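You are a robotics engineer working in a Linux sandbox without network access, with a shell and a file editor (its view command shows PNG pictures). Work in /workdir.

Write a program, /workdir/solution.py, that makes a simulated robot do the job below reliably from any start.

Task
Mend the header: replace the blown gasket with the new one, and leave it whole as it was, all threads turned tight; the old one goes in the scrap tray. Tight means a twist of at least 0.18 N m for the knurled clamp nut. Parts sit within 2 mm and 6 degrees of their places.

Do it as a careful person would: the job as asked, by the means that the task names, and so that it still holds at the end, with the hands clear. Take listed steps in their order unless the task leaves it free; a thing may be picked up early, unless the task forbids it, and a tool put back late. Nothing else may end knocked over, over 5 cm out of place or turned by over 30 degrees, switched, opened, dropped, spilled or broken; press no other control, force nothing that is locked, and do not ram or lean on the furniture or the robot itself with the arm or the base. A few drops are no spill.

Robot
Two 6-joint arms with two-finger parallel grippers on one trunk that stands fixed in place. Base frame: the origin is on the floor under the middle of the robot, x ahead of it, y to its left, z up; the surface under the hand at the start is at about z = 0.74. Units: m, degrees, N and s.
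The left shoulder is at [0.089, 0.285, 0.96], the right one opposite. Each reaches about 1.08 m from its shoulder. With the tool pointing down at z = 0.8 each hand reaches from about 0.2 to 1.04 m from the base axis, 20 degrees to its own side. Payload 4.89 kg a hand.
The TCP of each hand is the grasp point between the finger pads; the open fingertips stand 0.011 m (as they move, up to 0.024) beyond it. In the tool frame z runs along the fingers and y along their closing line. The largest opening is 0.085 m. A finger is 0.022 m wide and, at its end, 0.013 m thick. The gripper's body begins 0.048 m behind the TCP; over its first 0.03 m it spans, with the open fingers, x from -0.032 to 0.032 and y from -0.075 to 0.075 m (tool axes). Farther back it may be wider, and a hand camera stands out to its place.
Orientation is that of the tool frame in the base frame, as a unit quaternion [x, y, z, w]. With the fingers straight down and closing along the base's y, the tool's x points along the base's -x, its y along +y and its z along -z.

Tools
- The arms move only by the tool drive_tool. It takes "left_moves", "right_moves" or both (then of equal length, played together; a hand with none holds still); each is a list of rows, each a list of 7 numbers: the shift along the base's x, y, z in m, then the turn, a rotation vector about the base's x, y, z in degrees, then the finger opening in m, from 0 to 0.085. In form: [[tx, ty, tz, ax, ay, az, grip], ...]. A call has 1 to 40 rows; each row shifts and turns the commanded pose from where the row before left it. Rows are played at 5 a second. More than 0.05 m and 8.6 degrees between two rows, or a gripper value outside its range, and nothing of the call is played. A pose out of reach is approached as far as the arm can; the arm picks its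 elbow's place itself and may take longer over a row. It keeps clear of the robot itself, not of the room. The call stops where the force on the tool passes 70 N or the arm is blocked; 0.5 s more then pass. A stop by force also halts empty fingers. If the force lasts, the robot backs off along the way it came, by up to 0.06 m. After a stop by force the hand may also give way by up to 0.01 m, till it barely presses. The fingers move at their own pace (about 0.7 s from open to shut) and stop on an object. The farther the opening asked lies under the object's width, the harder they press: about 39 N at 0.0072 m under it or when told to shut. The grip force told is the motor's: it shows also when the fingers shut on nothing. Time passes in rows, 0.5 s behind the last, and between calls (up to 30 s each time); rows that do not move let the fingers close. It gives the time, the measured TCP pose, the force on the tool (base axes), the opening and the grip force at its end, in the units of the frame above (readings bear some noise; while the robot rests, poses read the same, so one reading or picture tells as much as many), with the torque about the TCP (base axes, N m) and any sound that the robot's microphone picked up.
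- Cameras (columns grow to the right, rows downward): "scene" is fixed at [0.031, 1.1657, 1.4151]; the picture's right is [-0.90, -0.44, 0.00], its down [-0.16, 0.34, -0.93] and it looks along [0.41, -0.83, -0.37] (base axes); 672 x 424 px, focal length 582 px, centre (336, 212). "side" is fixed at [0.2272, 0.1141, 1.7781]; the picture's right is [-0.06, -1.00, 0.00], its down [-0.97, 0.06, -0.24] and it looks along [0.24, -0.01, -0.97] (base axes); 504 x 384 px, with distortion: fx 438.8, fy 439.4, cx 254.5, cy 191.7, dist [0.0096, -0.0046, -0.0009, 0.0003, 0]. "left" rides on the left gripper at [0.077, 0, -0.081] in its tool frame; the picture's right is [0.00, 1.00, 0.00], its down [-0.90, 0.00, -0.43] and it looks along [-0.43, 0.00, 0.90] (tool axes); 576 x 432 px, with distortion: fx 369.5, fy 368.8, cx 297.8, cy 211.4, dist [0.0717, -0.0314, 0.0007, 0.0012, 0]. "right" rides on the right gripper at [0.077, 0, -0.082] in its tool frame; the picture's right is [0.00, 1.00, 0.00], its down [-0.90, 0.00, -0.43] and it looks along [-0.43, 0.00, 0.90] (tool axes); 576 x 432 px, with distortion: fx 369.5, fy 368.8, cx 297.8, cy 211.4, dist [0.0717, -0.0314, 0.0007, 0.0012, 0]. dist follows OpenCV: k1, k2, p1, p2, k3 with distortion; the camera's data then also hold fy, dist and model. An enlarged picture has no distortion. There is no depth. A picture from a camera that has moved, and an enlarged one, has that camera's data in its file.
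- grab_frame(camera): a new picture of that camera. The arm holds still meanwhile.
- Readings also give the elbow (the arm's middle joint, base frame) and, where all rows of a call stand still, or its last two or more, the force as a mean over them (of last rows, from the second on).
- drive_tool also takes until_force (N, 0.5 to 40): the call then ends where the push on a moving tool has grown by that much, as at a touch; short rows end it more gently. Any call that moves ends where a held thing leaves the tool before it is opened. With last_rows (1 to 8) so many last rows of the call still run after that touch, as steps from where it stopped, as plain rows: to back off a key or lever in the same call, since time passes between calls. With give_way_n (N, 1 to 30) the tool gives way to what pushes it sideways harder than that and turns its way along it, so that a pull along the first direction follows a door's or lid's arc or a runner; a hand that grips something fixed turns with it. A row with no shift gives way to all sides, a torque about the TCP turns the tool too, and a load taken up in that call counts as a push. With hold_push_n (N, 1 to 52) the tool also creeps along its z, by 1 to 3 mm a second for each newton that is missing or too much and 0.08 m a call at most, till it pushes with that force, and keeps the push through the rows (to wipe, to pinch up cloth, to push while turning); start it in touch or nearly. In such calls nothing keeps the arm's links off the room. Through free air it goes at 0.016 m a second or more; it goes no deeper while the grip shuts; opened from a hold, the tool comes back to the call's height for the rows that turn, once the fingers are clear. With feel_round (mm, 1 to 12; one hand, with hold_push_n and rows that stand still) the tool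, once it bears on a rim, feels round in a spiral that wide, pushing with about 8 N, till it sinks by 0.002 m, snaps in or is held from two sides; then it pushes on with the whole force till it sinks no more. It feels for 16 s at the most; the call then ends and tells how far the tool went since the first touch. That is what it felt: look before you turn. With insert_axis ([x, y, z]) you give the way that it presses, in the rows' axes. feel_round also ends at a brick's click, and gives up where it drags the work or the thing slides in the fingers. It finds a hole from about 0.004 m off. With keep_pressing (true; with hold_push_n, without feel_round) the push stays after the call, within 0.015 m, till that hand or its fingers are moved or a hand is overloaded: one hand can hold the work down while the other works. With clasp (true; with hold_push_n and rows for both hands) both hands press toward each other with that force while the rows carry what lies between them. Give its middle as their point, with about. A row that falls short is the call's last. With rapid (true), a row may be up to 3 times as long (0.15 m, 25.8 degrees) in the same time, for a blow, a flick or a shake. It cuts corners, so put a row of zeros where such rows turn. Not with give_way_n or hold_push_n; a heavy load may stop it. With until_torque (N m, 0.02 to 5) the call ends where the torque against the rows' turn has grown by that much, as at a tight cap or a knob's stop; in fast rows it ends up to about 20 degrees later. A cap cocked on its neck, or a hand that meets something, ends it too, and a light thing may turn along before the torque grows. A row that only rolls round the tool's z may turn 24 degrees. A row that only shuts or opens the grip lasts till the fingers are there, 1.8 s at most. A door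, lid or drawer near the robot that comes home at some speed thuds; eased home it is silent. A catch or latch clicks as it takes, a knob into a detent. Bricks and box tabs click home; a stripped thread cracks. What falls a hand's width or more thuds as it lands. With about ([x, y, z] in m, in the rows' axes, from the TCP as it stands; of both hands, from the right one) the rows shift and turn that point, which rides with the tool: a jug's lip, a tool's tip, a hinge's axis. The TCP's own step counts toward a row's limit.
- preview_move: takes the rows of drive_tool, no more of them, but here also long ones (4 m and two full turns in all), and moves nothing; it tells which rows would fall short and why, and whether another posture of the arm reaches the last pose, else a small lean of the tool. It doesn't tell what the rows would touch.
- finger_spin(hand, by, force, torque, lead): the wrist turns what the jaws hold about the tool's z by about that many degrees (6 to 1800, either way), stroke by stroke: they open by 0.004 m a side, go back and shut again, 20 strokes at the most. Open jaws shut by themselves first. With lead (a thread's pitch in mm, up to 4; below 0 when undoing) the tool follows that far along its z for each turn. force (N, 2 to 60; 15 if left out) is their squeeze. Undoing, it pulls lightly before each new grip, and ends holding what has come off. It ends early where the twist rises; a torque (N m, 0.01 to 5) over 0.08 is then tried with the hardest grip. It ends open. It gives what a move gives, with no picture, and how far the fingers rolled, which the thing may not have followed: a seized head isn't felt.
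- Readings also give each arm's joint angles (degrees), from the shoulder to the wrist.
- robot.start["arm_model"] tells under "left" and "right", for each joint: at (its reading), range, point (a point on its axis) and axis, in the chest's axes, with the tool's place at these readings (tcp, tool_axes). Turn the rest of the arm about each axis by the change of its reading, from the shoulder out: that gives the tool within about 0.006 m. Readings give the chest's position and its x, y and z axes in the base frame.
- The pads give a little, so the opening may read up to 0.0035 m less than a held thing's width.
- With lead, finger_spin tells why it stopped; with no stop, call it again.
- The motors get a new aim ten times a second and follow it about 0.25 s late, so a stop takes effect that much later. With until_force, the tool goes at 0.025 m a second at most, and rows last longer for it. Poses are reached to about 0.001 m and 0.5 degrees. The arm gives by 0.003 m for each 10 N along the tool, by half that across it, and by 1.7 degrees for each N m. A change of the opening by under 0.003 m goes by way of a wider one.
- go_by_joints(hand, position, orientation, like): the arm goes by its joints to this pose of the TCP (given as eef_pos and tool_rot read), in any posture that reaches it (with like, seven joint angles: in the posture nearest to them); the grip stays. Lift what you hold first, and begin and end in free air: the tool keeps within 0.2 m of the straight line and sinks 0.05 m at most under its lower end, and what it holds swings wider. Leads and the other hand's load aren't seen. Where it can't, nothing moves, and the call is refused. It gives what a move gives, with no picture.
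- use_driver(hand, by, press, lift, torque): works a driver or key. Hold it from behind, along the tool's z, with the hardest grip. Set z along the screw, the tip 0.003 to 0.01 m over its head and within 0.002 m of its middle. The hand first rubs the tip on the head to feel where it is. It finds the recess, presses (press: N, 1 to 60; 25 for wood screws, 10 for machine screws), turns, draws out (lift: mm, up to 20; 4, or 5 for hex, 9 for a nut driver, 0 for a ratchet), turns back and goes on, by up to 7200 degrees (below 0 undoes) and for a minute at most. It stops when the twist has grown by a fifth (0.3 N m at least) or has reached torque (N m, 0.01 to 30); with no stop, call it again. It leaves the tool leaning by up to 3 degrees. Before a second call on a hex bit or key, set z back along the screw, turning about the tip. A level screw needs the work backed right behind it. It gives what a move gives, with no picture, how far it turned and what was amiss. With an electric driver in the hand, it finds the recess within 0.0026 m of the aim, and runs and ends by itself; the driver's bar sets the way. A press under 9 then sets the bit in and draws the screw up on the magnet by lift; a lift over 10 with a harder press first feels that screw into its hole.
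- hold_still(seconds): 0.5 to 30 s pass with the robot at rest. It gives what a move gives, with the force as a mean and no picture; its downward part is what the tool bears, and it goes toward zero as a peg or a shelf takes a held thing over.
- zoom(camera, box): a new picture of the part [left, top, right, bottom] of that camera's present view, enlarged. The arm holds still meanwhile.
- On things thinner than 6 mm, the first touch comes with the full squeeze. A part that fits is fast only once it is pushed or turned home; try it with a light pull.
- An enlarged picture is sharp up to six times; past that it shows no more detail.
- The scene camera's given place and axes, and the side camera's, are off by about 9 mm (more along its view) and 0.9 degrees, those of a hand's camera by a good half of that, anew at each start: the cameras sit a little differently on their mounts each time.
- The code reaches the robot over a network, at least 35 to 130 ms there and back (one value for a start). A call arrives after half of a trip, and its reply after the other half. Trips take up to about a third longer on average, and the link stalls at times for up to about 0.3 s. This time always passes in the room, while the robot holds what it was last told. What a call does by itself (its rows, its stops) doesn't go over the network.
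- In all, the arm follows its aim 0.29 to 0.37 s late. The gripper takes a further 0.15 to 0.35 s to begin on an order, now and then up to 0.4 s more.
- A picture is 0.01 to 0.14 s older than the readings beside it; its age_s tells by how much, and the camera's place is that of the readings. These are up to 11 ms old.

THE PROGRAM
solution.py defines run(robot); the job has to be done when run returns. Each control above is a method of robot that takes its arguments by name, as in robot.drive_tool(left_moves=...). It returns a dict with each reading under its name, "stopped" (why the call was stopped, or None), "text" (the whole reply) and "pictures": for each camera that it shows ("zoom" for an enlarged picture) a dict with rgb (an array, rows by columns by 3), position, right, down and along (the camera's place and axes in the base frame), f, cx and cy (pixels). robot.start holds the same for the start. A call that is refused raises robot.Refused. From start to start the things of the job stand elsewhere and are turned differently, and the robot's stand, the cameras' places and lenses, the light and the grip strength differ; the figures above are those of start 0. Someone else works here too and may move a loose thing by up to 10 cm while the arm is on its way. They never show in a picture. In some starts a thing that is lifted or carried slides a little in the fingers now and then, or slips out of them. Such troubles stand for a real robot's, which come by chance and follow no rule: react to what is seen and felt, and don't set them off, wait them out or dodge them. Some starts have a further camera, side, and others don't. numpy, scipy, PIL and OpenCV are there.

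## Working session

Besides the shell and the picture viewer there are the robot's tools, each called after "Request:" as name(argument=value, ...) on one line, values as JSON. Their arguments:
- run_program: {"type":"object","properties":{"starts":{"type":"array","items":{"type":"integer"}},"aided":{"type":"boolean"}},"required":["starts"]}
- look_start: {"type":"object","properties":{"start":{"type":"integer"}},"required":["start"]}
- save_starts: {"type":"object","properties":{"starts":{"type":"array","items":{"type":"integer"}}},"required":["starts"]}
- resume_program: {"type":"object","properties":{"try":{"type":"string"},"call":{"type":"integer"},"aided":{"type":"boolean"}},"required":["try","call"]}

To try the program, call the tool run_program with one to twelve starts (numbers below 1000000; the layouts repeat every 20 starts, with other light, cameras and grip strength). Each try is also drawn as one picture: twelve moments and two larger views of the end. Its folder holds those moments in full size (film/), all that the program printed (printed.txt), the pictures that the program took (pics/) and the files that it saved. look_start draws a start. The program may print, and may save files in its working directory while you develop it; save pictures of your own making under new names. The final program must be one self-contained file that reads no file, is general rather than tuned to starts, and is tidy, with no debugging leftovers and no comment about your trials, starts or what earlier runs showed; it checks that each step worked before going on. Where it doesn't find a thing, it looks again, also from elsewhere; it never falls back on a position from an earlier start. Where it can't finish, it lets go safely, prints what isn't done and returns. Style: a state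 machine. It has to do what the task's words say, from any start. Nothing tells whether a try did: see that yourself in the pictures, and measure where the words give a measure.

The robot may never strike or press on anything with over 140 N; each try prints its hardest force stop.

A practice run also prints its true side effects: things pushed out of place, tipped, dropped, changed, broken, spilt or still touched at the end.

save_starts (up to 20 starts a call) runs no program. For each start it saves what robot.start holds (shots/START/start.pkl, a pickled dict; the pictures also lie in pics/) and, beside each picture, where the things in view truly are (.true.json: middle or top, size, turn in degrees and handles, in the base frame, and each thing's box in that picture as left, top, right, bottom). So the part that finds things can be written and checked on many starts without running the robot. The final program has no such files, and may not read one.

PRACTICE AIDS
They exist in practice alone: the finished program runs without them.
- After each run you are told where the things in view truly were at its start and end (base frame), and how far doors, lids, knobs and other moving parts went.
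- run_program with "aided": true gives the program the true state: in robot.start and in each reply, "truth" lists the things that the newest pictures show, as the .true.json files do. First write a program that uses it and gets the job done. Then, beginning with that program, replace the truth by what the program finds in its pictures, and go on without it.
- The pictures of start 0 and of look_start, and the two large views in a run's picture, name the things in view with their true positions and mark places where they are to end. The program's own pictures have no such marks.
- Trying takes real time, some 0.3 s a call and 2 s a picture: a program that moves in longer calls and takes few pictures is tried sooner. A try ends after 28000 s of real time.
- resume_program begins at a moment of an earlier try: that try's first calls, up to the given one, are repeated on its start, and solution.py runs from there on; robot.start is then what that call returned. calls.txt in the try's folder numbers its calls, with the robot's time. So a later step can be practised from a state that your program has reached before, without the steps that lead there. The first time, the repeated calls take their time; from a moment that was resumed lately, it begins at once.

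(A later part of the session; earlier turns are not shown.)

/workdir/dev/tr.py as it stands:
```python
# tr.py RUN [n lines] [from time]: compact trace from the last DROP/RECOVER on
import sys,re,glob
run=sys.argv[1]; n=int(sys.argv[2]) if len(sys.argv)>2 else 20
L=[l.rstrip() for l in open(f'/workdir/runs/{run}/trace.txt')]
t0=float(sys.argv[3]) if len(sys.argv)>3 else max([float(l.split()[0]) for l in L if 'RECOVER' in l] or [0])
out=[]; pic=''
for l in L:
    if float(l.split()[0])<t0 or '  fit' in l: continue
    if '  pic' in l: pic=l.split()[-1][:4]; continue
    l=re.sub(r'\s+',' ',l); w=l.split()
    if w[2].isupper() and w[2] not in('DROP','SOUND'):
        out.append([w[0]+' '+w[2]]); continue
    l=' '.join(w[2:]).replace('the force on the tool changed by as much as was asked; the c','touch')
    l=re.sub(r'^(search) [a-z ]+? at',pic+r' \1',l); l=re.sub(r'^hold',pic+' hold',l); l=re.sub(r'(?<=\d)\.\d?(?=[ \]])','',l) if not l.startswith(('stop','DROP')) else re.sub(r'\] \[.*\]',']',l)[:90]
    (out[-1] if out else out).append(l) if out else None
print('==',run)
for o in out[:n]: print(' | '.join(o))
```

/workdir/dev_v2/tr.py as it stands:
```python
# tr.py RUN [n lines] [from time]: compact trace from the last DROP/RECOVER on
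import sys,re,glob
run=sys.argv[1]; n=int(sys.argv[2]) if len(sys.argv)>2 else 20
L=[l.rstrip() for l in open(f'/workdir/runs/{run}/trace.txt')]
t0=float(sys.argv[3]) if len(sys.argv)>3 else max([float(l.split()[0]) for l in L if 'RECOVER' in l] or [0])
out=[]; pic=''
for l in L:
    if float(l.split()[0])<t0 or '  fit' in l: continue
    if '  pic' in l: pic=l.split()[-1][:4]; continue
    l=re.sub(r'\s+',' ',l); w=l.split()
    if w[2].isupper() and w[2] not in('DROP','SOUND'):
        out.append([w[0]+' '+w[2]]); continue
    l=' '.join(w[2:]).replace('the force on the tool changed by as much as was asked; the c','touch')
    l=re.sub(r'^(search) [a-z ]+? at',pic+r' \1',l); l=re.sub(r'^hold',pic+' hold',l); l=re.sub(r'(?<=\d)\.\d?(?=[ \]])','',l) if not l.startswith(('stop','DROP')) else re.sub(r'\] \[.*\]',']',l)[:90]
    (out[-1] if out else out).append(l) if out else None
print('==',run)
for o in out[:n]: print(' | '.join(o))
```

View /workdir/pics/m.png

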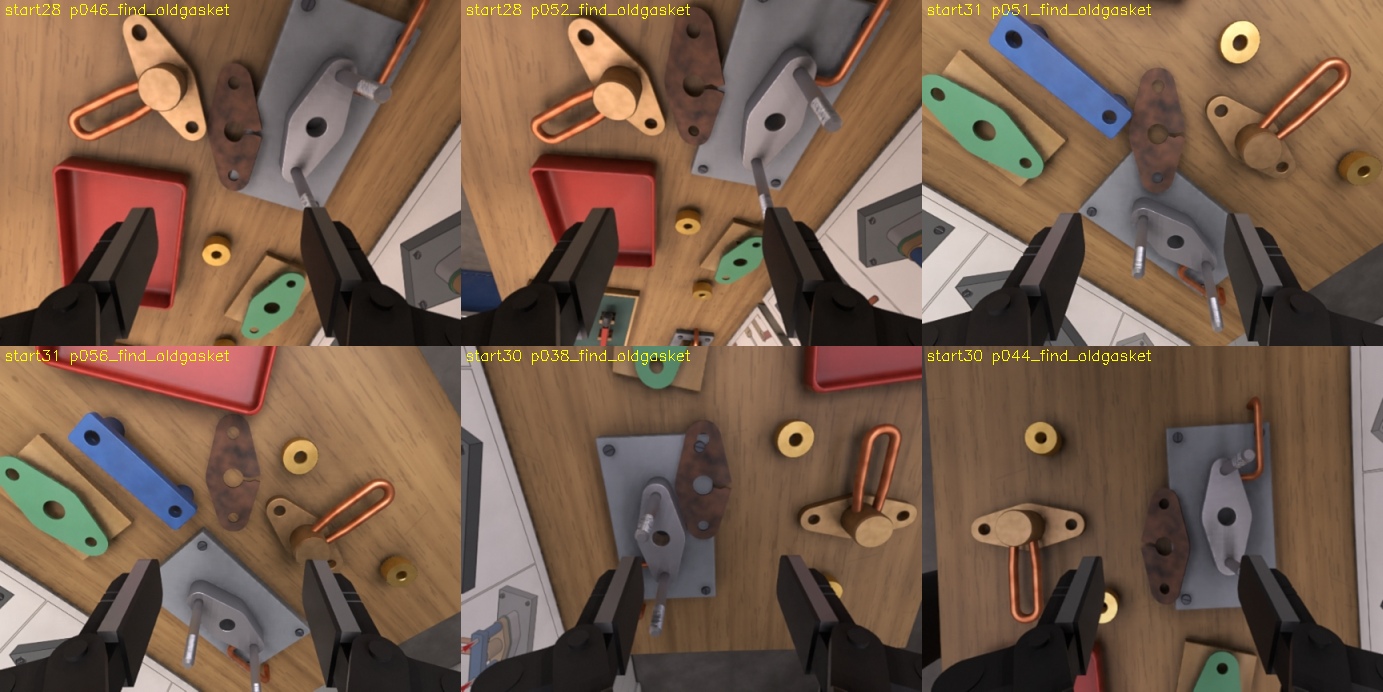

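```bash
cd /workdir/dev; python3 tr.py 025_start33 40 | cut -c1-260 | head -24;  python3 tr.py 025_start35 22 | cut -c1-260
```

```text
== 025_start33
647 RECOVER | p066 search [ 425 -119 774] yaw 73 tilt 179 err [-1 -0 0] -0 tilt 180
651 FIND | grip turn cost 74 yaw -16 lean -25 [ 410 -151 783] | p067 search [ 426 -119 774] yaw 73 tilt 179 err [-0 -0 0] -0 tilt 180
659 GRASP | grip turn cost 74 yaw -16 lean -25 [ 410 -151 783]
669 LIFT | p069 hold True [-3 34 10] at [ 425 -119 882] yaw 74 tilt 179 err [ 0 0 -0] 0 tilt 180
675 SET_RIGHT
703 FIND | grip turn cost 40 yaw -120 lean -25 [256 96 786] | p070 search [271 58 749] yaw -25 tilt 84 err [-0 0 0] 0 tilt 83
706 FIND | grip turn cost 35 yaw -116 lean -25 [245 84 767] | p071 search [271 57 749] yaw -25 tilt 84 err [-0 0 0] 0 tilt 83
712 GRASP | grip turn cost 35 yaw -116 lean -25 [245 84 767]
723 LIFT | p073 hold True [-5 35 19] at [270 57 874] yaw -25 tilt 86 err [-0 0 0] 0 tilt 85
729 SET_RIGHT
755 FIND | grip work cost 1 yaw -30 lean 0 [297 73 807] | askew 0.72 | p075 search [297 78 749] yaw -40 tilt 83 err [-0 0 0] -0 tilt 83
773 GRASP | grip turn cost 36 yaw -130 lean -25 [278 110 767]
792 LIFT | p077 hold True [-5 34 19] at [295 77 873] yaw -39 tilt 87 err [-0 0 0] 0 tilt 87
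798 SET_RIGHT
825 FIND | grip work cost 2 yaw -30 lean 0 [298 73 804] | p078 search [326 108 774] yaw -37 tilt 179 err [0 0 0] -0 tilt 180
829 FIND | grip turn cost 77 yaw -307 lean -25 [350 82 784] | p079 search [326 107 774] yaw -36 tilt 179 err [ 0 -0 0] 0 tilt 180
841 GRASP | grip turn cost 76 yaw -307 lean -25 [350 81 783]
848 LIFT | p081 hold True [-3 34 10] at [324 108 882 ] yaw -35 tilt 179 err [ 0 0 -0 ] 1 tilt 180
854 SET_RIGHT
879 BACK_OFF
880 FIND | grip turn cost 40 yaw -121 lean -25 [254 96 787] | p082 search [269 57 749] yaw 146 tilt 84 err [-0 1 0] -0 tilt 83
887 FIND | grip turn cost 35 yaw -123 lean -25 [247 87 767] | p083 search [269 57 749] yaw 146 tilt 84 err [-0 0 0] -0 tilt 83
893 GRASP | grip turn cost 35 yaw -123 lean -25 [247 87 767]
== 025_start35
418 RECOVER | p038 search [306 -95 749] yaw -134 tilt 84 err [ 1 -1 -4] 0 tilt 83
422 FIND | grip shift cost 99 yaw -135 lean 0 [286 -75 768] | p039 search [304 -93 749] yaw -134 tilt 84 err [-0 -0 -3] 0 tilt 83
431 GRASP | grip turn cost 59 yaw -44 lean 0 [ 276 -115 766] | stop [0.2765, -0.1143, 0.7842] touch
445 FIND | grip turn cost 66 yaw -44 lean 0 [ 276 -115 766] | p040 search [305 -93 752] yaw -134 tilt 84 err [ 0 0 -0] 0 tilt 83
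449 GRASP | grip turn cost 48 yaw -45 lean -11 [ 274 -112 773] | stop [0.2749, -0.1116, 0.786] touch
456 FIND | grip turn cost 56 yaw -45 lean -11 [ 274 -112 773] | p041 search [304 -93 753] yaw -134 tilt 84 err [-0 0 -0] 0 tilt 83
460 GRASP | grip turn cost 54 yaw -45 lean -11 [ 274 -113 773]
460 DRAG | stop [0.291, -0.0797, 0.7926] touch
475 FIND | grip turn cost 44 yaw -45 lean -18 [280 -67 773] | askew None | p043 search [316 -58 749] yaw -134 tilt 84 err [ 2 -0 -3] 0 tilt 83
492 GRASP | grip shift cost 94 yaw -134 lean 0 [296 -38 768]
510 LIFT | p045 hold False [-2 0 44] at [291 -40 846 ] yaw -141 tilt 6 err [-10 6 -15] -7 tilt 90
516 SET_RIGHT
563 FIND | grip work cost 2 yaw -247 lean 0 [327 73 787] | p046 search [298 55 750 ] yaw 118 tilt 85 err [-0 0 0] -0 tilt 83
565 FIND | grip turn cost 40 yaw -151 lean -18 [291 91 766] | p047 search [300 55 749] yaw 118 tilt 84 err [ 0 0 -0] -0 tilt 83
581 GRASP | grip turn cost 37 yaw -151 lean -18 [292 91 766]
590 LIFT | p049 hold True [-3 35 21] at [300 55 871 ] yaw 119 tilt 83 err [ 0 -0 -0] 0 tilt 83
596 SET_RIGHT
622 FIND | grip work cost 2 yaw -60 lean 0 [286 77 839] | askew 0.83 | p051 search [268 109 755] yaw 88 tilt 79 err [ 0 -0 -1] -0 tilt 79
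644 FIND | grip turn cost 36 yaw -181 lean -11 [277 75 765] | p052 search [268 110 756] yaw 88 tilt 79 err [ 0 -0 -0] -0 tilt 79
651 GRASP | grip turn cost 36 yaw -181 lean -18 [280 144 780]
663 LIFT | p054 hold True [ 1 34 24] at [271 109 866] yaw 91 tilt 83 err [-0 0 -0] 0 tilt 83
669 SET_RIGHT
```

```bash
cd /workdir/dev; wc -l *.py; cat geo.py shapes.py
```

```text
   167 arm.py
    33 ba.py
    72 base.py
    61 bench.py
    31 cam.py
    13 data.py
     1 drops.py
    21 e1.py
    18 e10.py
    24 e2.py
    12 e3.py
    56 e4.py
    27 e5.py
    35 e6.py
    53 e7.py
   147 e8.py
   179 e9.py
     8 ed.py
    14 ev.py
   165 geo.py
    90 hook.py
   757 job.py
    42 kin.py
     6 lg.py
    64 lib.py
    16 mk.py
   155 mon.py
    13 mont.py
   201 motion.py
    20 o1.py
     6 o2.py
    18 o3.py
   275 see.py
   127 shapes.py
    22 t1.py
    27 t10.py
    14 t11.py
     8 t12.py
     6 t13.py
    14 t14.py
    12 t15.py
    14 t16.py
    18 t17.py
     8 t1r.py
    15 t2.py
    32 t3.py
    14 t4.py
    23 t5.py
    16 t6.py
    31 t7.py
    19 t7b.py
    18 t8.py
     7 t9.py
    17 tr.py
  3262 total
"""Mends the header: nuts, yoke and casting off, the blown gasket to the scrap tray, the new one on, all back and tight.

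The left hand does the work and its camera all the looking. Things are found by fitting their outlines to pictures.
"""
from collections import namedtuple
from contextlib import suppress
from copy import copy
from itertools import chain, islice, product

import numpy as np
import cv2
from scipy import ndimage
from scipy.optimize import least_squares
from scipy.spatial.transform import Rotation as Rot

MM = 0.001
UP = np.array([0.0, 0.0, 1.0])
DOWN = Rot.from_quat([0, 1, 0, 0])


# ---------------------------------------------------------------- geometry

def turn(axis, degrees):
    return Rot.from_euler(axis, degrees, degrees=True)


def unit(v):
    return v / np.linalg.norm(v, axis=-1, keepdims=True)


class Pose:
    """A place and an orientation."""

    def __init__(self, p=(0, 0, 0), R=Rot.identity()):
        self.p, self.R = np.array(p, float), R

    def __mul__(self, other):
        return Pose(self.apply(other.p), self.R * other.R)

    def inv(self):
        return Pose(-self.R.inv().apply(self.p), self.R.inv())

    def apply(self, points):
        return np.asarray(points) @ self.R.as_matrix().T + self.p

    def raised(self, dz):
        return Pose(self.p + UP * dz, self.R)

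    def nudged(self, step, axes):
        """Shifted along and turned about these axes (mm, degrees)."""
        return Pose(self.p + axes.apply(step[:3]) * MM, Rot.from_rotvec(axes.apply(step[3:]), degrees=True) * self.R)

    def turned(self, R, about):
        return Pose(about + R.apply(self.p - about), R * self.R)

    def apart(self, other):
        return np.linalg.norm(self.p - other.p)

    def angle(self, other):
        return np.degrees((self.R * other.R.inv()).magnitude())

    @property
    def yaw(self):
        x = self.R.apply([1, 0, 0])
        return np.degrees(np.arctan2(x[1], x[0]))

    @property
    def tilt(self):
        return np.degrees(np.arccos(np.clip(self.R.apply(UP)[2], -1, 1)))


def outline(circles, spacing=2.0):
    """Evenly spaced points round the convex hull of circles (x, y, radius)."""
    angle = np.linspace(0, 2 * np.pi, 96, endpoint=False)
    points = np.vstack([[x, y] + r * np.c_[np.cos(angle), np.sin(angle)] for x, y, r in circles])
    hull = points[cv2.convexHull(points.astype(np.float32), returnPoints=False).ravel()]
    hull = np.vstack([hull, hull[:1]])
    way = np.r_[0, np.cumsum(np.linalg.norm(np.diff(hull, axis=0), axis=1))]
    at = np.linspace(0, way[-1], max(20, int(way[-1] / spacing)), endpoint=False)
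    return np.c_[np.interp(at, way, hull[:, 0]), np.interp(at, way, hull[:, 1])]


def rounded_box(a, b, r, x=0, y=0):
    return [(x + i * (a - r), y + j * (b - r), r) for i in (-1, 1) for j in (-1, 1)]


def ring(circles, z, spacing=2.0):
    """Rows of point, tangent and radius (none) along a level outline; drawn in mm, given in m."""
    xy = outline(circles, spacing)
    along = unit(np.roll(xy, -1, 0) - np.roll(xy, 1, 0))
    return np.c_[xy * MM, np.full(len(xy), z * MM), along, np.zeros((len(xy), 2))]


def flanks(line, radius):
    """The two outlines of a round rod that runs along a line."""
    return np.vstack([np.c_[line[:, :6], np.full(len(line), side * radius * MM)] for side in (-1, 1)])


class Prism:
    """An upright convex body: the hull of some circles between two heights (mm)."""

    def __init__(self, circles, low, high):
        self.circles, self.low, self.high = circles, low, high
        angle = np.linspace(0, 2 * np.pi, 24, endpoint=False)
        sides = np.c_[np.cos(angle), np.sin(angle)]
        reach = np.max([sides @ [x, y] + r for x, y, r in circles], axis=0)
        self.normals = np.vstack([np.c_[sides, np.zeros(24)], UP, -UP])
        self.limits = np.r_[reach, high, -low] * MM

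    def rims(self, spacing=2.0):
        return np.vstack([ring(self.circles, z, spacing) for z in (self.low, self.high)])

    def core(self):
        """Points deep inside the body."""
        points = ring(self.circles, (self.low + self.high) / 2, 10)[:, :3]
        return (points + points.mean(0)) / 2

    def flanks(self):
        (x, y, radius), = self.circles
        return flanks(np.array([[x * MM, y * MM, z * MM, *UP] for z in np.arange(self.low + 1, self.high, 2)]), radius)

    def distance(self, points):
        return (points @ self.normals.T - self.limits).max(-1)

    def hides(self, points, eye, grown):
        """Which points lie in or behind the body, seen from the eye."""
        room = self.limits + grown - points @ self.normals.T
        rate = (eye - points) @ self.normals.T
        at = room / np.where(np.abs(rate) < 1e-9, 1e-9, rate)
        enter = np.where(rate < -1e-9, at, 0).max(-1)
        leave = np.where(rate >= -1e-9, at, 1).min(-1)
        return enter < leave


class Shape:
    """What a thing looks like: solid bodies, edges, and patches of known colour."""

    def __init__(self, bodies, edges, paint=(), period=180):
        self.bodies, self.edges, self.period = bodies, np.vstack(edges), period
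        self.points = np.vstack([body.rims(6) for body in bodies])[:, :3]
        self.core = np.vstack([body.core() for body in bodies])
        self.middle = self.points.mean(0)
        self.size = np.linalg.norm(self.points, axis=1).max()
        self.paint = [(colour, points[:, :3]) for colour, points in paint]

    def bottom(self, pose):
        return pose.apply(self.points)[:, 2].min()

    def top(self, pose):
        return pose.apply(self.points)[:, 2].max()

    def distance(self, points):
        return np.min([body.distance(points) for body in self.bodies], axis=0)

    def edges_from(self, eye):
        """Points and tangents of the edges that are in sight from there."""
        points, along, radius = np.split(self.edges, [3, 6], axis=1)
        across = np.cross(along, unit(eye - points))
        sine = np.linalg.norm(across, axis=1)
        points = points + radius * across / np.maximum(sine, 1e-6)[:, None]
        seen = (sine > 0.35) & ~self.hides(points, eye)
        return points[seen], along[seen]

    def hides(self, points, eye, grown=-0.7 * MM):
        return np.any([body.hides(points, eye, grown) for body in self.bodies], axis=0)


# ---------------------------------------------------------------- the things of the job
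# Drawn in mm, with the origin in the middle of the underside and x along the line of the studs.

BENCH_Z = 0.74
STUDS = (-35, 35)
SEAT, STUD_TOP, PITCH = 30 * MM, 90 * MM, 1.25 * MM


def lozenge(middle, end):
    return [(0, 0, middle)] + [(x, 0, end) for x in STUDS]


def holes(radius, *heights, at=STUDS):
    return [ring([(x, 0, radius)], z, 1.0) for x in at for z in heights]


def gasket_shape(colour):
    sheet = Prism(lozenge(22, 13), 0, 2)
    return Shape([sheet], [ring(sheet.circles, 2), *holes(4.4, 2), *holes(7.7, 2, at=[0])],
                 [(colour, ring(lozenge(17, 9), 2, 5))])


def loop(z, beyond=30):
    """The middle line of the casting's copper loop."""
    line = ring(rounded_box(9, 30, 9, y=42.5), z)
    return line[line[:, 1] > beyond * MM]


def casting_shape():
    flange, boss = Prism(lozenge(19.8, 10.8), 0.2, 8.7), Prism([(0, 0, 14)], 8.7, 31.7)
    tube = Prism(rounded_box(12, 33, 11, y=43), 17.5, 18.5)
    return Shape([flange, boss, tube], [flange.rims(), boss.rims(), boss.flanks(), flanks(loop(18), 3.3), *holes(4.8, 0.2, 8.7)],
                 [("copper", loop(18, 16))], 360)


def yoke_shape():
    bar = Prism(rounded_box(45.9, 12, 3), 25, 33.6)
    legs = [Prism([(x, 0, 9)], 0, 25) for x in STUDS]
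    return Shape([bar, *legs], [bar.rims(), *[ring(leg.circles, 0) for leg in legs], *[leg.flanks() for leg in legs],
                                *holes(4.6, 0, 33.6)], [("blue", ring(rounded_box(43, 8, 2), 29.5, 5))])


def nut_shape():
    body, collar = Prism([(0, 0, 12.45)], 5, 16.1), Prism([(0, 0, 8)], 0, 5)
    return Shape([body, collar], [body.rims(1.5), body.flanks(), ring(collar.circles, 0, 1.5), collar.flanks(),
                                  *holes(4.5, 0, 16, at=[0])], [("brass", ring([(0, 0, 9.5)], 11))], 1)


def tray_shape():
    rim = rounded_box(69, 49, 7)
    walls = ([Prism(rounded_box(66, 1.5, 1, y=y), 0, 21.5) for y in (-47.5, 47.5)]
             + [Prism(rounded_box(1.5, 46, 1, x=x), 0, 21.5) for x in (-67.5, 67.5)])
    return Shape([Prism(rim, 0, 3), *walls], [ring(rim, 21.5, 4)],
                 [("red", ring(rounded_box(a, a - 20, 5), 22, 12)) for a in (64, 45)])


def base_shape():
    """The fixed part of the header: plate, seat, studs and feed pipe."""
    bodies = [Prism(rounded_box(75, 42, 1), 0, 10), Prism(lozenge(20, 11), 10, 29),
              *[Prism([(x, 0, 4)], 29, 90) for x in STUDS], Prism([(-30, 29, 5), (-100, 29, 5)], 0, 26)]
    return Shape(bodies, [bodies[0].rims()])


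def header_shape():
    """The header when it is whole."""
    plate, bar = Prism(rounded_box(75, 42, 1), 0, 10), Prism(rounded_box(46, 12, 3), 66, 75)
    nuts = [Prism([(x, 0, 12.4)], 75, 91) for x in STUDS]
    others = [Prism(lozenge(22, 13), 10, 41), Prism([(0, 0, 14)], 41, 66)] + [Prism([(x, 0, 9)], 41, 66) for x in STUDS]
    return Shape([plate, bar, *nuts, *others],
                 [ring(plate.circles, 10, 4), bar.rims(3), *[ring(nut.circles, 91, 1.5) for nut in nuts], *holes(4.5, 91)],
                 [("blue", ring(rounded_box(18, 8, 2), 75)), ("copper", loop(50))], 360)


def gripper(opening):
    """The two fingers, their knuckles and the palm, in the tool's frame."""
    side, tip = opening / MM / 2, fingertip(opening) / MM
    bodies = [Prism(rounded_box(a, b, 1, y=way * (side + b + gap)), low, high) for way in (-1, 1)
              for a, b, gap, low, high in ((11, 6.5, 0, -30, tip), (19, 22, 3, -70, tip - 48))]
    bodies.append(Prism(rounded_box(32, 45, 1), -78, -48))
    return Shape(bodies, [body.rims(8) for body in bodies])


def fingertip(opening):
    """How far the fingertips stand beyond the TCP."""
    return np.interp(opening, [0.026, 0.044, 0.056, 0.085], [23.7, 22, 19.6, 11]) * MM


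def block(low, high, spacing):
    """Points that fill a box; drawn in mm, given in m."""
    sides = [np.linspace(a, b, int(np.ceil((b - a) / spacing)) + 1) for a, b in zip(low, high)]
    return np.stack(np.meshgrid(*sides), -1).reshape(-1, 3) * MM


def finger_points(opening):
    side, tip = opening / MM / 2, fingertip(opening) / MM
    points = np.vstack([block((-11, side, z), (11, side + 13, z), 8) for z in (tip, tip - 15, tip - 30)])
    return np.vstack([points, points * [1, -1, 1]])


def hand_points(opening):
    """The knuckles, the gripper's body, the camera and the wrist, in the tool's frame."""
    side = opening / MM / 2 + 33
    return np.vstack([block((-15, -side, -22), (15, side, -22), 15), block((-32, -68, -78), (32, 68, -48), 22),
                      block((55, -22, -105), (100, 22, -66), 20), block((-40, -40, -280), (40, 40, -110), 40)])


HEADER, BASE = header_shape(), base_shape()
REST = Shape([Prism(rounded_box(46, 31, 1), 0, 8), Prism(rounded_box(24, 12, 1), 8, 17)], [ring(rounded_box(45, 30, 1), 8)])
REST_TOP, TRAY_FLOOR = 18 * MM, 4 * MM
PAD = 16 * MM  # how far beyond the TCP the pads take a part

# A kind of part: its shape; how high over its underside the TCP holds it; the opening before and in the grip;
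# the height of its place on the header; the ways it can lie (roll, pitch, height over the bench);
# and other places to grip it by, when it has fallen (point, and the axis along which the fingers close).
Kind = namedtuple("Kind", "shape hold wide tight seat lies handles")
FLAT = ((0, 0, 0), (0, 0, REST_TOP), (0, 0, SEAT))
NUT = Kind(nut_shape(), 28 * MM, 0.039, 0.008, 75 * MM, ((0, 0, 0), (50, 0, 0), (90, 0, 0), (180, 0, 0)),
           (((0, 0, 10.5), 0), ((0, 0, 8), 2)))
YOKE = Kind(yoke_shape(), 47.5 * MM, 0.04, 0.001, 41 * MM, ((0, 0, 0), (84, 0, 0), (180, 0, 0)),
            (((35, 0, 5.5), 0), ((-35, 0, 5.5), 0), ((0, 0, 29), 1), ((33, 0, 29), 1), ((0, 0, 29), 2)))
CASTING = Kind(casting_shape(), 47.5 * MM, 0.042, 0.014, 32 * MM, ((0, 0, 0), (104, -14, 0), (104, 14, 0), (180, 0, 0)),
               (((0, 32, 18), 0), ((0, 0, 25), 0)))
OLD_GASKET = Kind(gasket_shape("rust"), 15 * MM, 0.056, 0.036, SEAT, FLAT, ())
NEW_GASKET = Kind(gasket_shape("green"), 16 * MM, 0.056, 0.036, SEAT, FLAT, ())
TRAY = Kind(tray_shape(), None, None, None, None, FLAT[:1], ())
```

```bash
cd /workdir/dev; cat see.py
```

```text
# ---------------------------------------------------------------- pictures

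WOOD = np.array([0.26, -0.32])
# Each colour's shades: log(red / green) and log(blue / green) as against the bench's, and how far they may stray.
COLOURS = {"wood": [(0, 0, 0.1, 0.12)], "green": [(-0.68, 0.08, 0.25, 0.25)], "blue": [(-0.6, 0.78, 0.3, 0.3)],
           "red": [(0.7, 0.26, 0.45, 0.25)], "copper": [(0.32, -0.12, 0.2, 0.2), (0.48, -0.38, 0.18, 0.2)],
           "rust": [(0.04, 0.21, 0.17, 0.13)], "steel": [(-0.26, 0.38, 0.14, 0.14)],
           "brass": [(-0.24, -0.1, 0.13, 0.17), (-0.02, -0.3, 0.14, 0.16), (0.14, -0.6, 0.12, 0.25)]}
FINE = (1.3, 0.8, 0.8)
Sighting = namedtuple("Sighting", "pose support")


def best_of(sightings):
    return max(filter(None, sightings), key=lambda seen: seen.support, default=None)


def sample(image, uv):
    uv = uv.astype(np.float32)
    return cv2.remap(image, uv[..., 0], uv[..., 1], cv2.INTER_LINEAR, borderMode=cv2.BORDER_REPLICATE)


def camera_pose(picture):
    axes = np.array([picture["right"], picture["down"], picture["along"]], float).T
    return Pose(picture["position"], Rot.from_matrix(axes))


def hidden(points, eye, screens):
    """Which points lie behind one of these things (shape and pose)."""
    backs = [(shape, pose.inv()) for shape, pose in screens]
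    return np.any([shape.hides(back.apply(points), back.apply(eye), 0.7 * MM) for shape, back in backs], axis=0)


class View:
    """A picture of the hand camera, and the things known to stand in the way in it."""

    def __init__(self, picture, hand, opening, mount, wood):
        self.rgb, self.hand = np.ascontiguousarray(picture["rgb"]), hand
        self.lens = np.array([[picture["f"], 0, picture["cx"] - 0.5],
                              [0, picture.get("fy", picture["f"]), picture["cy"] - 0.5], [0, 0, 1.0]])
        self.distortion = np.array(picture.get("dist", np.zeros(5)), float)
        smooth = cv2.GaussianBlur(self.rgb.astype(np.float32) / 255, (0, 0), 0.7)
        self.lab = cv2.cvtColor(smooth, cv2.COLOR_RGB2Lab) * np.float32([1, 1.5, 1.5])
        self.tint = np.log((smooth[..., ::2] + 0.02) / (smooth[..., 1:2] + 0.02))
        self.wood = wood
        self.screens = [(gripper(opening), hand)]
        self.set_mount(mount)

    def set_mount(self, mount):
        camera = self.hand * mount
        self.eye, self.axes = camera.p, camera.R.as_matrix()

    def project(self, points):
        q = (points - self.eye) @ self.axes
        x, y = np.moveaxis(np.clip(q[..., :2] / np.maximum(q[..., 2:], 1e-3), -1.2, 1.2), -1, 0)
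        k1, k2, p1, p2, k3 = self.distortion
        r2 = x * x + y * y
        gain = 1 + r2 * (k1 + r2 * (k2 + r2 * k3))
        bent = np.stack([x * gain + 2 * p1 * x * y + p2 * (r2 + 2 * x * x),
                         y * gain + 2 * p2 * x * y + p1 * (r2 + 2 * y * y)], -1)
        return bent * self.lens.diagonal()[:2] + self.lens[:2, 2]

    def rays(self, pixels):
        """Lines of sight in the camera's own axes."""
        xy = cv2.undistortPoints(np.reshape(pixels, (-1, 1, 2)).astype(float), self.lens, self.distortion)[:, 0]
        return np.c_[xy, np.ones(len(xy))]

    def inside(self, uv):
        return ((uv > 4) & (uv < np.array(self.rgb.shape[1::-1]) - 5)).all(-1)

    def behind(self, things):
        """The same picture, with these things (shape and pose) known to be in the way too."""
        view = copy(self)
        view.screens = self.screens + things
        return view

    def shows(self, points):
        return self.inside(self.project(points)) & ~hidden(points, self.eye, self.screens)

    def tinted(self, name, tint):
        """How well tints match a colour, from 0 to 1."""
        stray = np.min([(((tint - self.wood - shade[:2]) / shade[2:]) ** 2).sum(-1) for shade in COLOURS[name]], axis=0)
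        return 1 / (1 + stray ** 3)

    def colour(self, name, points):
        """How well the picture has this colour at these points."""
        uv = self.project(points).reshape(-1, points.shape[-2], 2)
        return (self.inside(uv) * self.tinted(name, sample(self.tint, uv))).reshape(points.shape[:-1])

    def patches(self, name, pixels):
        """Lines of sight to the patches of a colour that have about this radius, the fullest first."""
        match = ndimage.gaussian_filter(self.tinted(name, self.tint) ** 4, 0.7 * pixels, mode="constant")
        peaks = np.argwhere((match == ndimage.maximum_filter(match, int(2 * pixels))) & (match > 0.2 * match.max()))
        peaks = peaks[np.argsort(-match[tuple(peaks.T)])]
        return [self.axes @ self.rays(peak[::-1])[0] for peak in peaks]

    def painted(self, shape, pose):
        """How well a thing in this pose has its colours."""
        seen = [(name, points[self.shows(pose.apply(points))]) for name, points in shape.paint]
        matches = [self.colour(name, pose.apply(points)) for name, points in seen if len(points) > 2]
        return float(np.concatenate(matches).mean()) if matches else 0.0

    def edge_maps(self, grid):
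        """For eight directions on a level grid, how clearly an edge runs that way."""
        uv = self.project(grid)
        gx, gy = [cv2.Sobel(sample(self.lab, uv), cv2.CV_32F, *order) / 4 for order in ((0, 1), (1, 0))]
        xx, xy, yy = (gx * gx).sum(-1), (gx * gy).sum(-1), (gy * gy).sum(-1)
        weight = (self.inside(uv) / (xx + yy + 1e-6) / (xx + yy + 7.0 ** 2)).astype(np.float32)
        ways = [(float(np.cos(a)), float(np.sin(a))) for a in np.arange(8) * np.pi / 8]
        return [cv2.GaussianBlur(cv2.dilate((s * s * xx - 2 * s * c * xy + c * c * yy) ** 2 * weight, np.ones((2, 2))), (3, 3), 0)
                for c, s in ways]

    def match_edges(self, shape, pose, reach):
        """Looks across each edge of a shape for the picture's nearest strong one.

        Gives the shape's points, their normals and the matches in the picture, and the matches' strengths (0 to 1).
        """
        points, tangents = shape.edges_from(pose.inv().apply(self.eye))
        seen = self.shows(pose.apply(points))
        if not seen.any():
            return np.zeros((0, 3)), np.zeros((0, 2)), np.zeros((0, 2)), np.zeros(0)
        uv = self.project(pose.apply(points[seen]))
        along = unit(self.project(pose.apply(points[seen] + MM * tangents[seen])) - uv)
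        normal = along[:, ::-1] * [1, -1]
        reach = max(1.5, reach * self.lens[0, 0] / np.linalg.norm(pose.p - self.eye))
        steps = np.arange(-int(2 * reach) - 3, int(2 * reach) + 4) / 2
        line = uv[:, None] + steps[:, None] * normal[:, None]
        profile = sum(sample(self.lab, line + aside * along[:, None]) for aside in (-1.2, 0, 1.2)) / 3
        slope = np.linalg.norm(profile[:, 4:] - profile[:, :-4], axis=-1)
        before, here, after, steps = slope[:, :-2], slope[:, 1:-1], slope[:, 2:], steps[3:-3]
        strength = here ** 2 / (here ** 2 + 4.0 ** 2) * ((here >= before) & (here > after))
        best = np.arange(len(uv)), (np.sqrt(here) * strength * np.exp(-(steps / reach) ** 2)).argmax(1)
        fine = (before - after)[best] / np.minimum((before - 2 * here + after)[best], -1e-6) / 4
        return points[seen], normal, uv + (steps[best[1]] + np.clip(fine, -0.25, 0.25))[:, None] * normal, strength[best]


def calibrate(views, mount):
    """How the camera really sits on the hand, from features seen in several pictures; and how many agree."""
    sift = cv2.SIFT_create(1500, contrastThreshold=0.008, enable_precise_upscale=True)
    found = [sift.detectAndCompute(cv2.cvtColor(view.rgb, cv2.COLOR_RGB2GRAY), None) for view in views]
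    rays = [view.rays([point.pt for point in points]) for view, (points, _) in zip(views, found)]
    pairs = []
    for i in range(len(views)):
        for j in range(i):
            alike = [a for a, b in cv2.BFMatcher().knnMatch(found[i][1], found[j][1], k=2) if a.distance < 0.7 * b.distance]
            if len(alike) > 8 and np.linalg.norm(views[i].eye - views[j].eye) > 0.01:
                pairs.append((views[i], views[j], rays[i][[m.queryIdx for m in alike]], rays[j][[m.trainIdx for m in alike]]))

    def misses(step):
        for view in views:
            view.set_mount(mount.nudged(step, mount.R))
        out = []
        for one, other, a, b in pairs:
            base = other.eye - one.eye
            line_a, line_b = np.cross(b @ other.axes.T, base) @ one.axes, np.cross(base, a @ one.axes.T) @ other.axes
            out.append((a * line_a).sum(1) / np.hypot(np.hypot(*line_a.T[:2]), np.hypot(*line_b.T[:2])))
        return np.concatenate(out) * views[0].lens[0, 0]

    step = np.zeros(6)
    for pixels in (8, 3, 1, 0.4):
        step = least_squares(misses, step, loss="cauchy", f_scale=pixels, x_scale=[1, 1, 1, 0.2, 0.2, 0.2]).x
    return mount.nudged(step, mount.R), int((np.abs(misses(step)) < 1).sum())


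def fit(views, shape, start, freedom, reaches=(3, 3, 2, 2, *FINE), axes=Rot.identity()):
    """Fits a shape's edges to pictures; freedom is how far the pose may be off along and about the axes (mm, degrees).

    Gives the pose and the share of the edges that the pictures bear out.
    """
    step, freedom = np.zeros(6), np.maximum(freedom, 1e-3)
    for reach in reaches:
        pose = start.nudged(step, axes)
        nearby = [start.nudged(step + 0.01 * way, axes) for way in np.eye(6)]
        rows = []
        for view in views:
            points, normal, found, strength = view.match_edges(shape, pose, reach * MM)
            size = np.linalg.norm(pose.p - view.eye) / view.lens[0, 0] / MM
            miss, *moved = [((found - view.project(at.apply(points))) * normal).sum(1) * size for at in (pose, *nearby)]
            rows.append(np.c_[miss, (miss - np.array(moved)).T / 0.01, strength, np.full(len(miss), size)])
        rows = np.vstack(rows)
        if len(rows) < 0.15 * len(shape.edges):
            return Sighting(start, 0.0)
        miss, J, strength, size = rows[:, 0], rows[:, 1:7], rows[:, 7], rows[:, 8]
        change = np.zeros(6)
        for _ in range(4):
            weight = strength / (1 + ((miss - J @ change) / (0.35 * reach)) ** 2)
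            change = np.linalg.solve((J.T * weight) @ J + np.diag(4 / freedom ** 2), (J.T * weight) @ miss - 4 * step / freedom ** 2)
        step = step + change
    borne_out = np.abs(miss - J @ change) < np.maximum(0.6, size)
    return Sighting(start.nudged(step, axes), float(np.mean(strength * borne_out)))


def sweep(view, shape, lying, half, count):
    """The likeliest poses of a thing that lies as given, but turned anyhow and up to half (m) away."""
    cell = max(1.5 * MM, half / 150)
    n, pad = int(half / cell), int(shape.size / cell) + 4
    steps = np.arange(-n - pad, n + pad + 1) * cell
    ground = np.stack(np.meshgrid(steps, steps, [0], indexing="ij"), -1)[:, :, 0] + lying.p
    maps = {}

    def layer(z, kind):
        level = round(z / 0.004)
        key = level, kind if kind in COLOURS else None
        if key not in maps:
            grid = ground + UP * level * 0.004
            maps[key] = view.colour(kind, grid).astype(np.float32) if key[1] else view.edge_maps(grid)
        return maps[key] if key[1] else maps[key][kind]

    paint = [(name, point) for name, points in shape.paint for point in points]
    paint = paint[::1 + len(paint) // 30]
    best, best_yaw = np.zeros((2, 2 * n + 1, 2 * n + 1), np.float32)
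    for yaw in np.arange(0, shape.period if lying.tilt % 180 < 1 else 360, np.degrees(min(0.3, 2.5 * cell / shape.size))):
        R = turn("z", yaw) * lying.R
        edges = np.hstack(shape.edges_from(R.inv().apply(view.eye - lying.p)))
        edges = edges[::1 + len(edges) // 130]
        along = R.apply(edges[:, 3:])
        ways = np.round(np.arctan2(along[:, 1], along[:, 0]) * 8 / np.pi).astype(int) % 8
        score = np.ones_like(best)
        for kinds, points, floor in ((ways.tolist(), edges[:, :3], 0), ([name for name, _ in paint], [p for _, p in paint], 0.3)):
            total = np.zeros_like(best)
            for kind, (x, y, z) in zip(kinds, R.apply(points)):
                i, j = pad + round(x / cell), pad + round(y / cell)
                total += layer(z, kind)[i:i + 2 * n + 1, j:j + 2 * n + 1]
            score *= floor + total / len(kinds)
        best_yaw[score > best] = yaw
        best = np.maximum(best, score)
    peaks = np.argwhere(best == ndimage.maximum_filter(best, int(0.03 / cell)))
    peaks = peaks[np.argsort(-best[tuple(peaks.T)])[:count]]
    return [Pose(ground[i + pad, j + pad], turn("z", best_yaw[i, j]) * lying.R) for i, j in peaks if best[i, j] > 0.15]


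def tumble(view, shape, point, count):
    """The likeliest poses, in any orientation, of a thing whose paint has its middle near this point."""
    (colour, paint), = shape.paint
    cell, n, distance = max(MM, shape.size / 35), 8, np.linalg.norm(view.eye - point)
    facing, pad = Pose(point, Rot.align_vectors(view.eye - point, UP)[0]), int(1.5 * shape.size / cell)
    steps = np.arange(-pad - n, pad + n + 1) * cell
    grid = facing.apply(np.stack(np.meshgrid(steps, steps, [0], indexing="ij"), -1)[:, :, 0])
    maps = np.float32([*view.edge_maps(grid), view.colour(colour, grid)])
    windows = np.lib.stride_tricks.sliding_window_view(maps, (2 * n + 1, 2 * n + 1), axis=(1, 2))
    spins = np.arange(0, 2 * np.pi, 2.5 * cell / shape.size)[:, None]

    def response(kinds, points):
        xy = (points[:, 0] + 1j * points[:, 1]) / (1 - points[:, 2] / distance) * np.exp(1j * spins) / cell + pad * (1 + 1j)
        i, j = np.clip(np.round([xy.real, xy.imag]), 0, 2 * pad).astype(int)
        return windows[kinds, i, j].mean(1)

    found = []
    for pitch in range(-80, 81, 16) if shape.period > 1 else [0]:
        for roll in np.linspace(0, 360, int(23 * np.cos(np.radians(pitch))), endpoint=False):
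            side = Pose(R=turn("xy", (roll, pitch))) * Pose(-(2 * paint.mean(0) + shape.middle) / 3)
            points, along = shape.edges_from(side.inv().apply(UP * distance))
            if len(points) < 0.15 * len(shape.edges):
                continue
            some, along = slice(None, None, 1 + len(points) // 90), side.R.apply(along)
            ways = np.round((np.arctan2(along[some, 1], along[some, 0]) + spins) * 8 / np.pi).astype(int) % 8
            covered = len(np.unique(np.round(side.apply(paint)[:, :2] / 0.004), axis=0))
            score = response(ways, side.apply(points[some])) * response(8, side.apply(paint)) * np.sqrt(covered)
            k, i, j = np.unravel_index(score.argmax(), score.shape)
            found.append((score.max(), facing * Pose([(i - n) * cell, (j - n) * cell, 0], turn("z", np.degrees(spins[k, 0]))) * side))
    return sorted(found, key=lambda pair: -pair[0])[:count]


def track(view, shape, expected, freedom, axes=Rot.identity()):
    """Fits a shape near where it is expected, starting afresh from all round while that fits better."""
    ways = np.diag(freedom)[np.greater(freedom, 2)]
    seen = fit([view], shape, expected, freedom, axes=axes)
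    for _ in range(4):
        other = best_of(fit([view], shape, seen.pose.nudged(size * way, axes), freedom, (3, 2, 1.3, 0.8), axes)
                        for size in (0.6, -0.6, 1.4, -1.4) for way in ways if seen.support < 0.8)
        if not other or other.support < seen.support + 0.02:
            break
        seen = other
    return fit([view], shape, seen.pose, freedom, FINE, axes)
```

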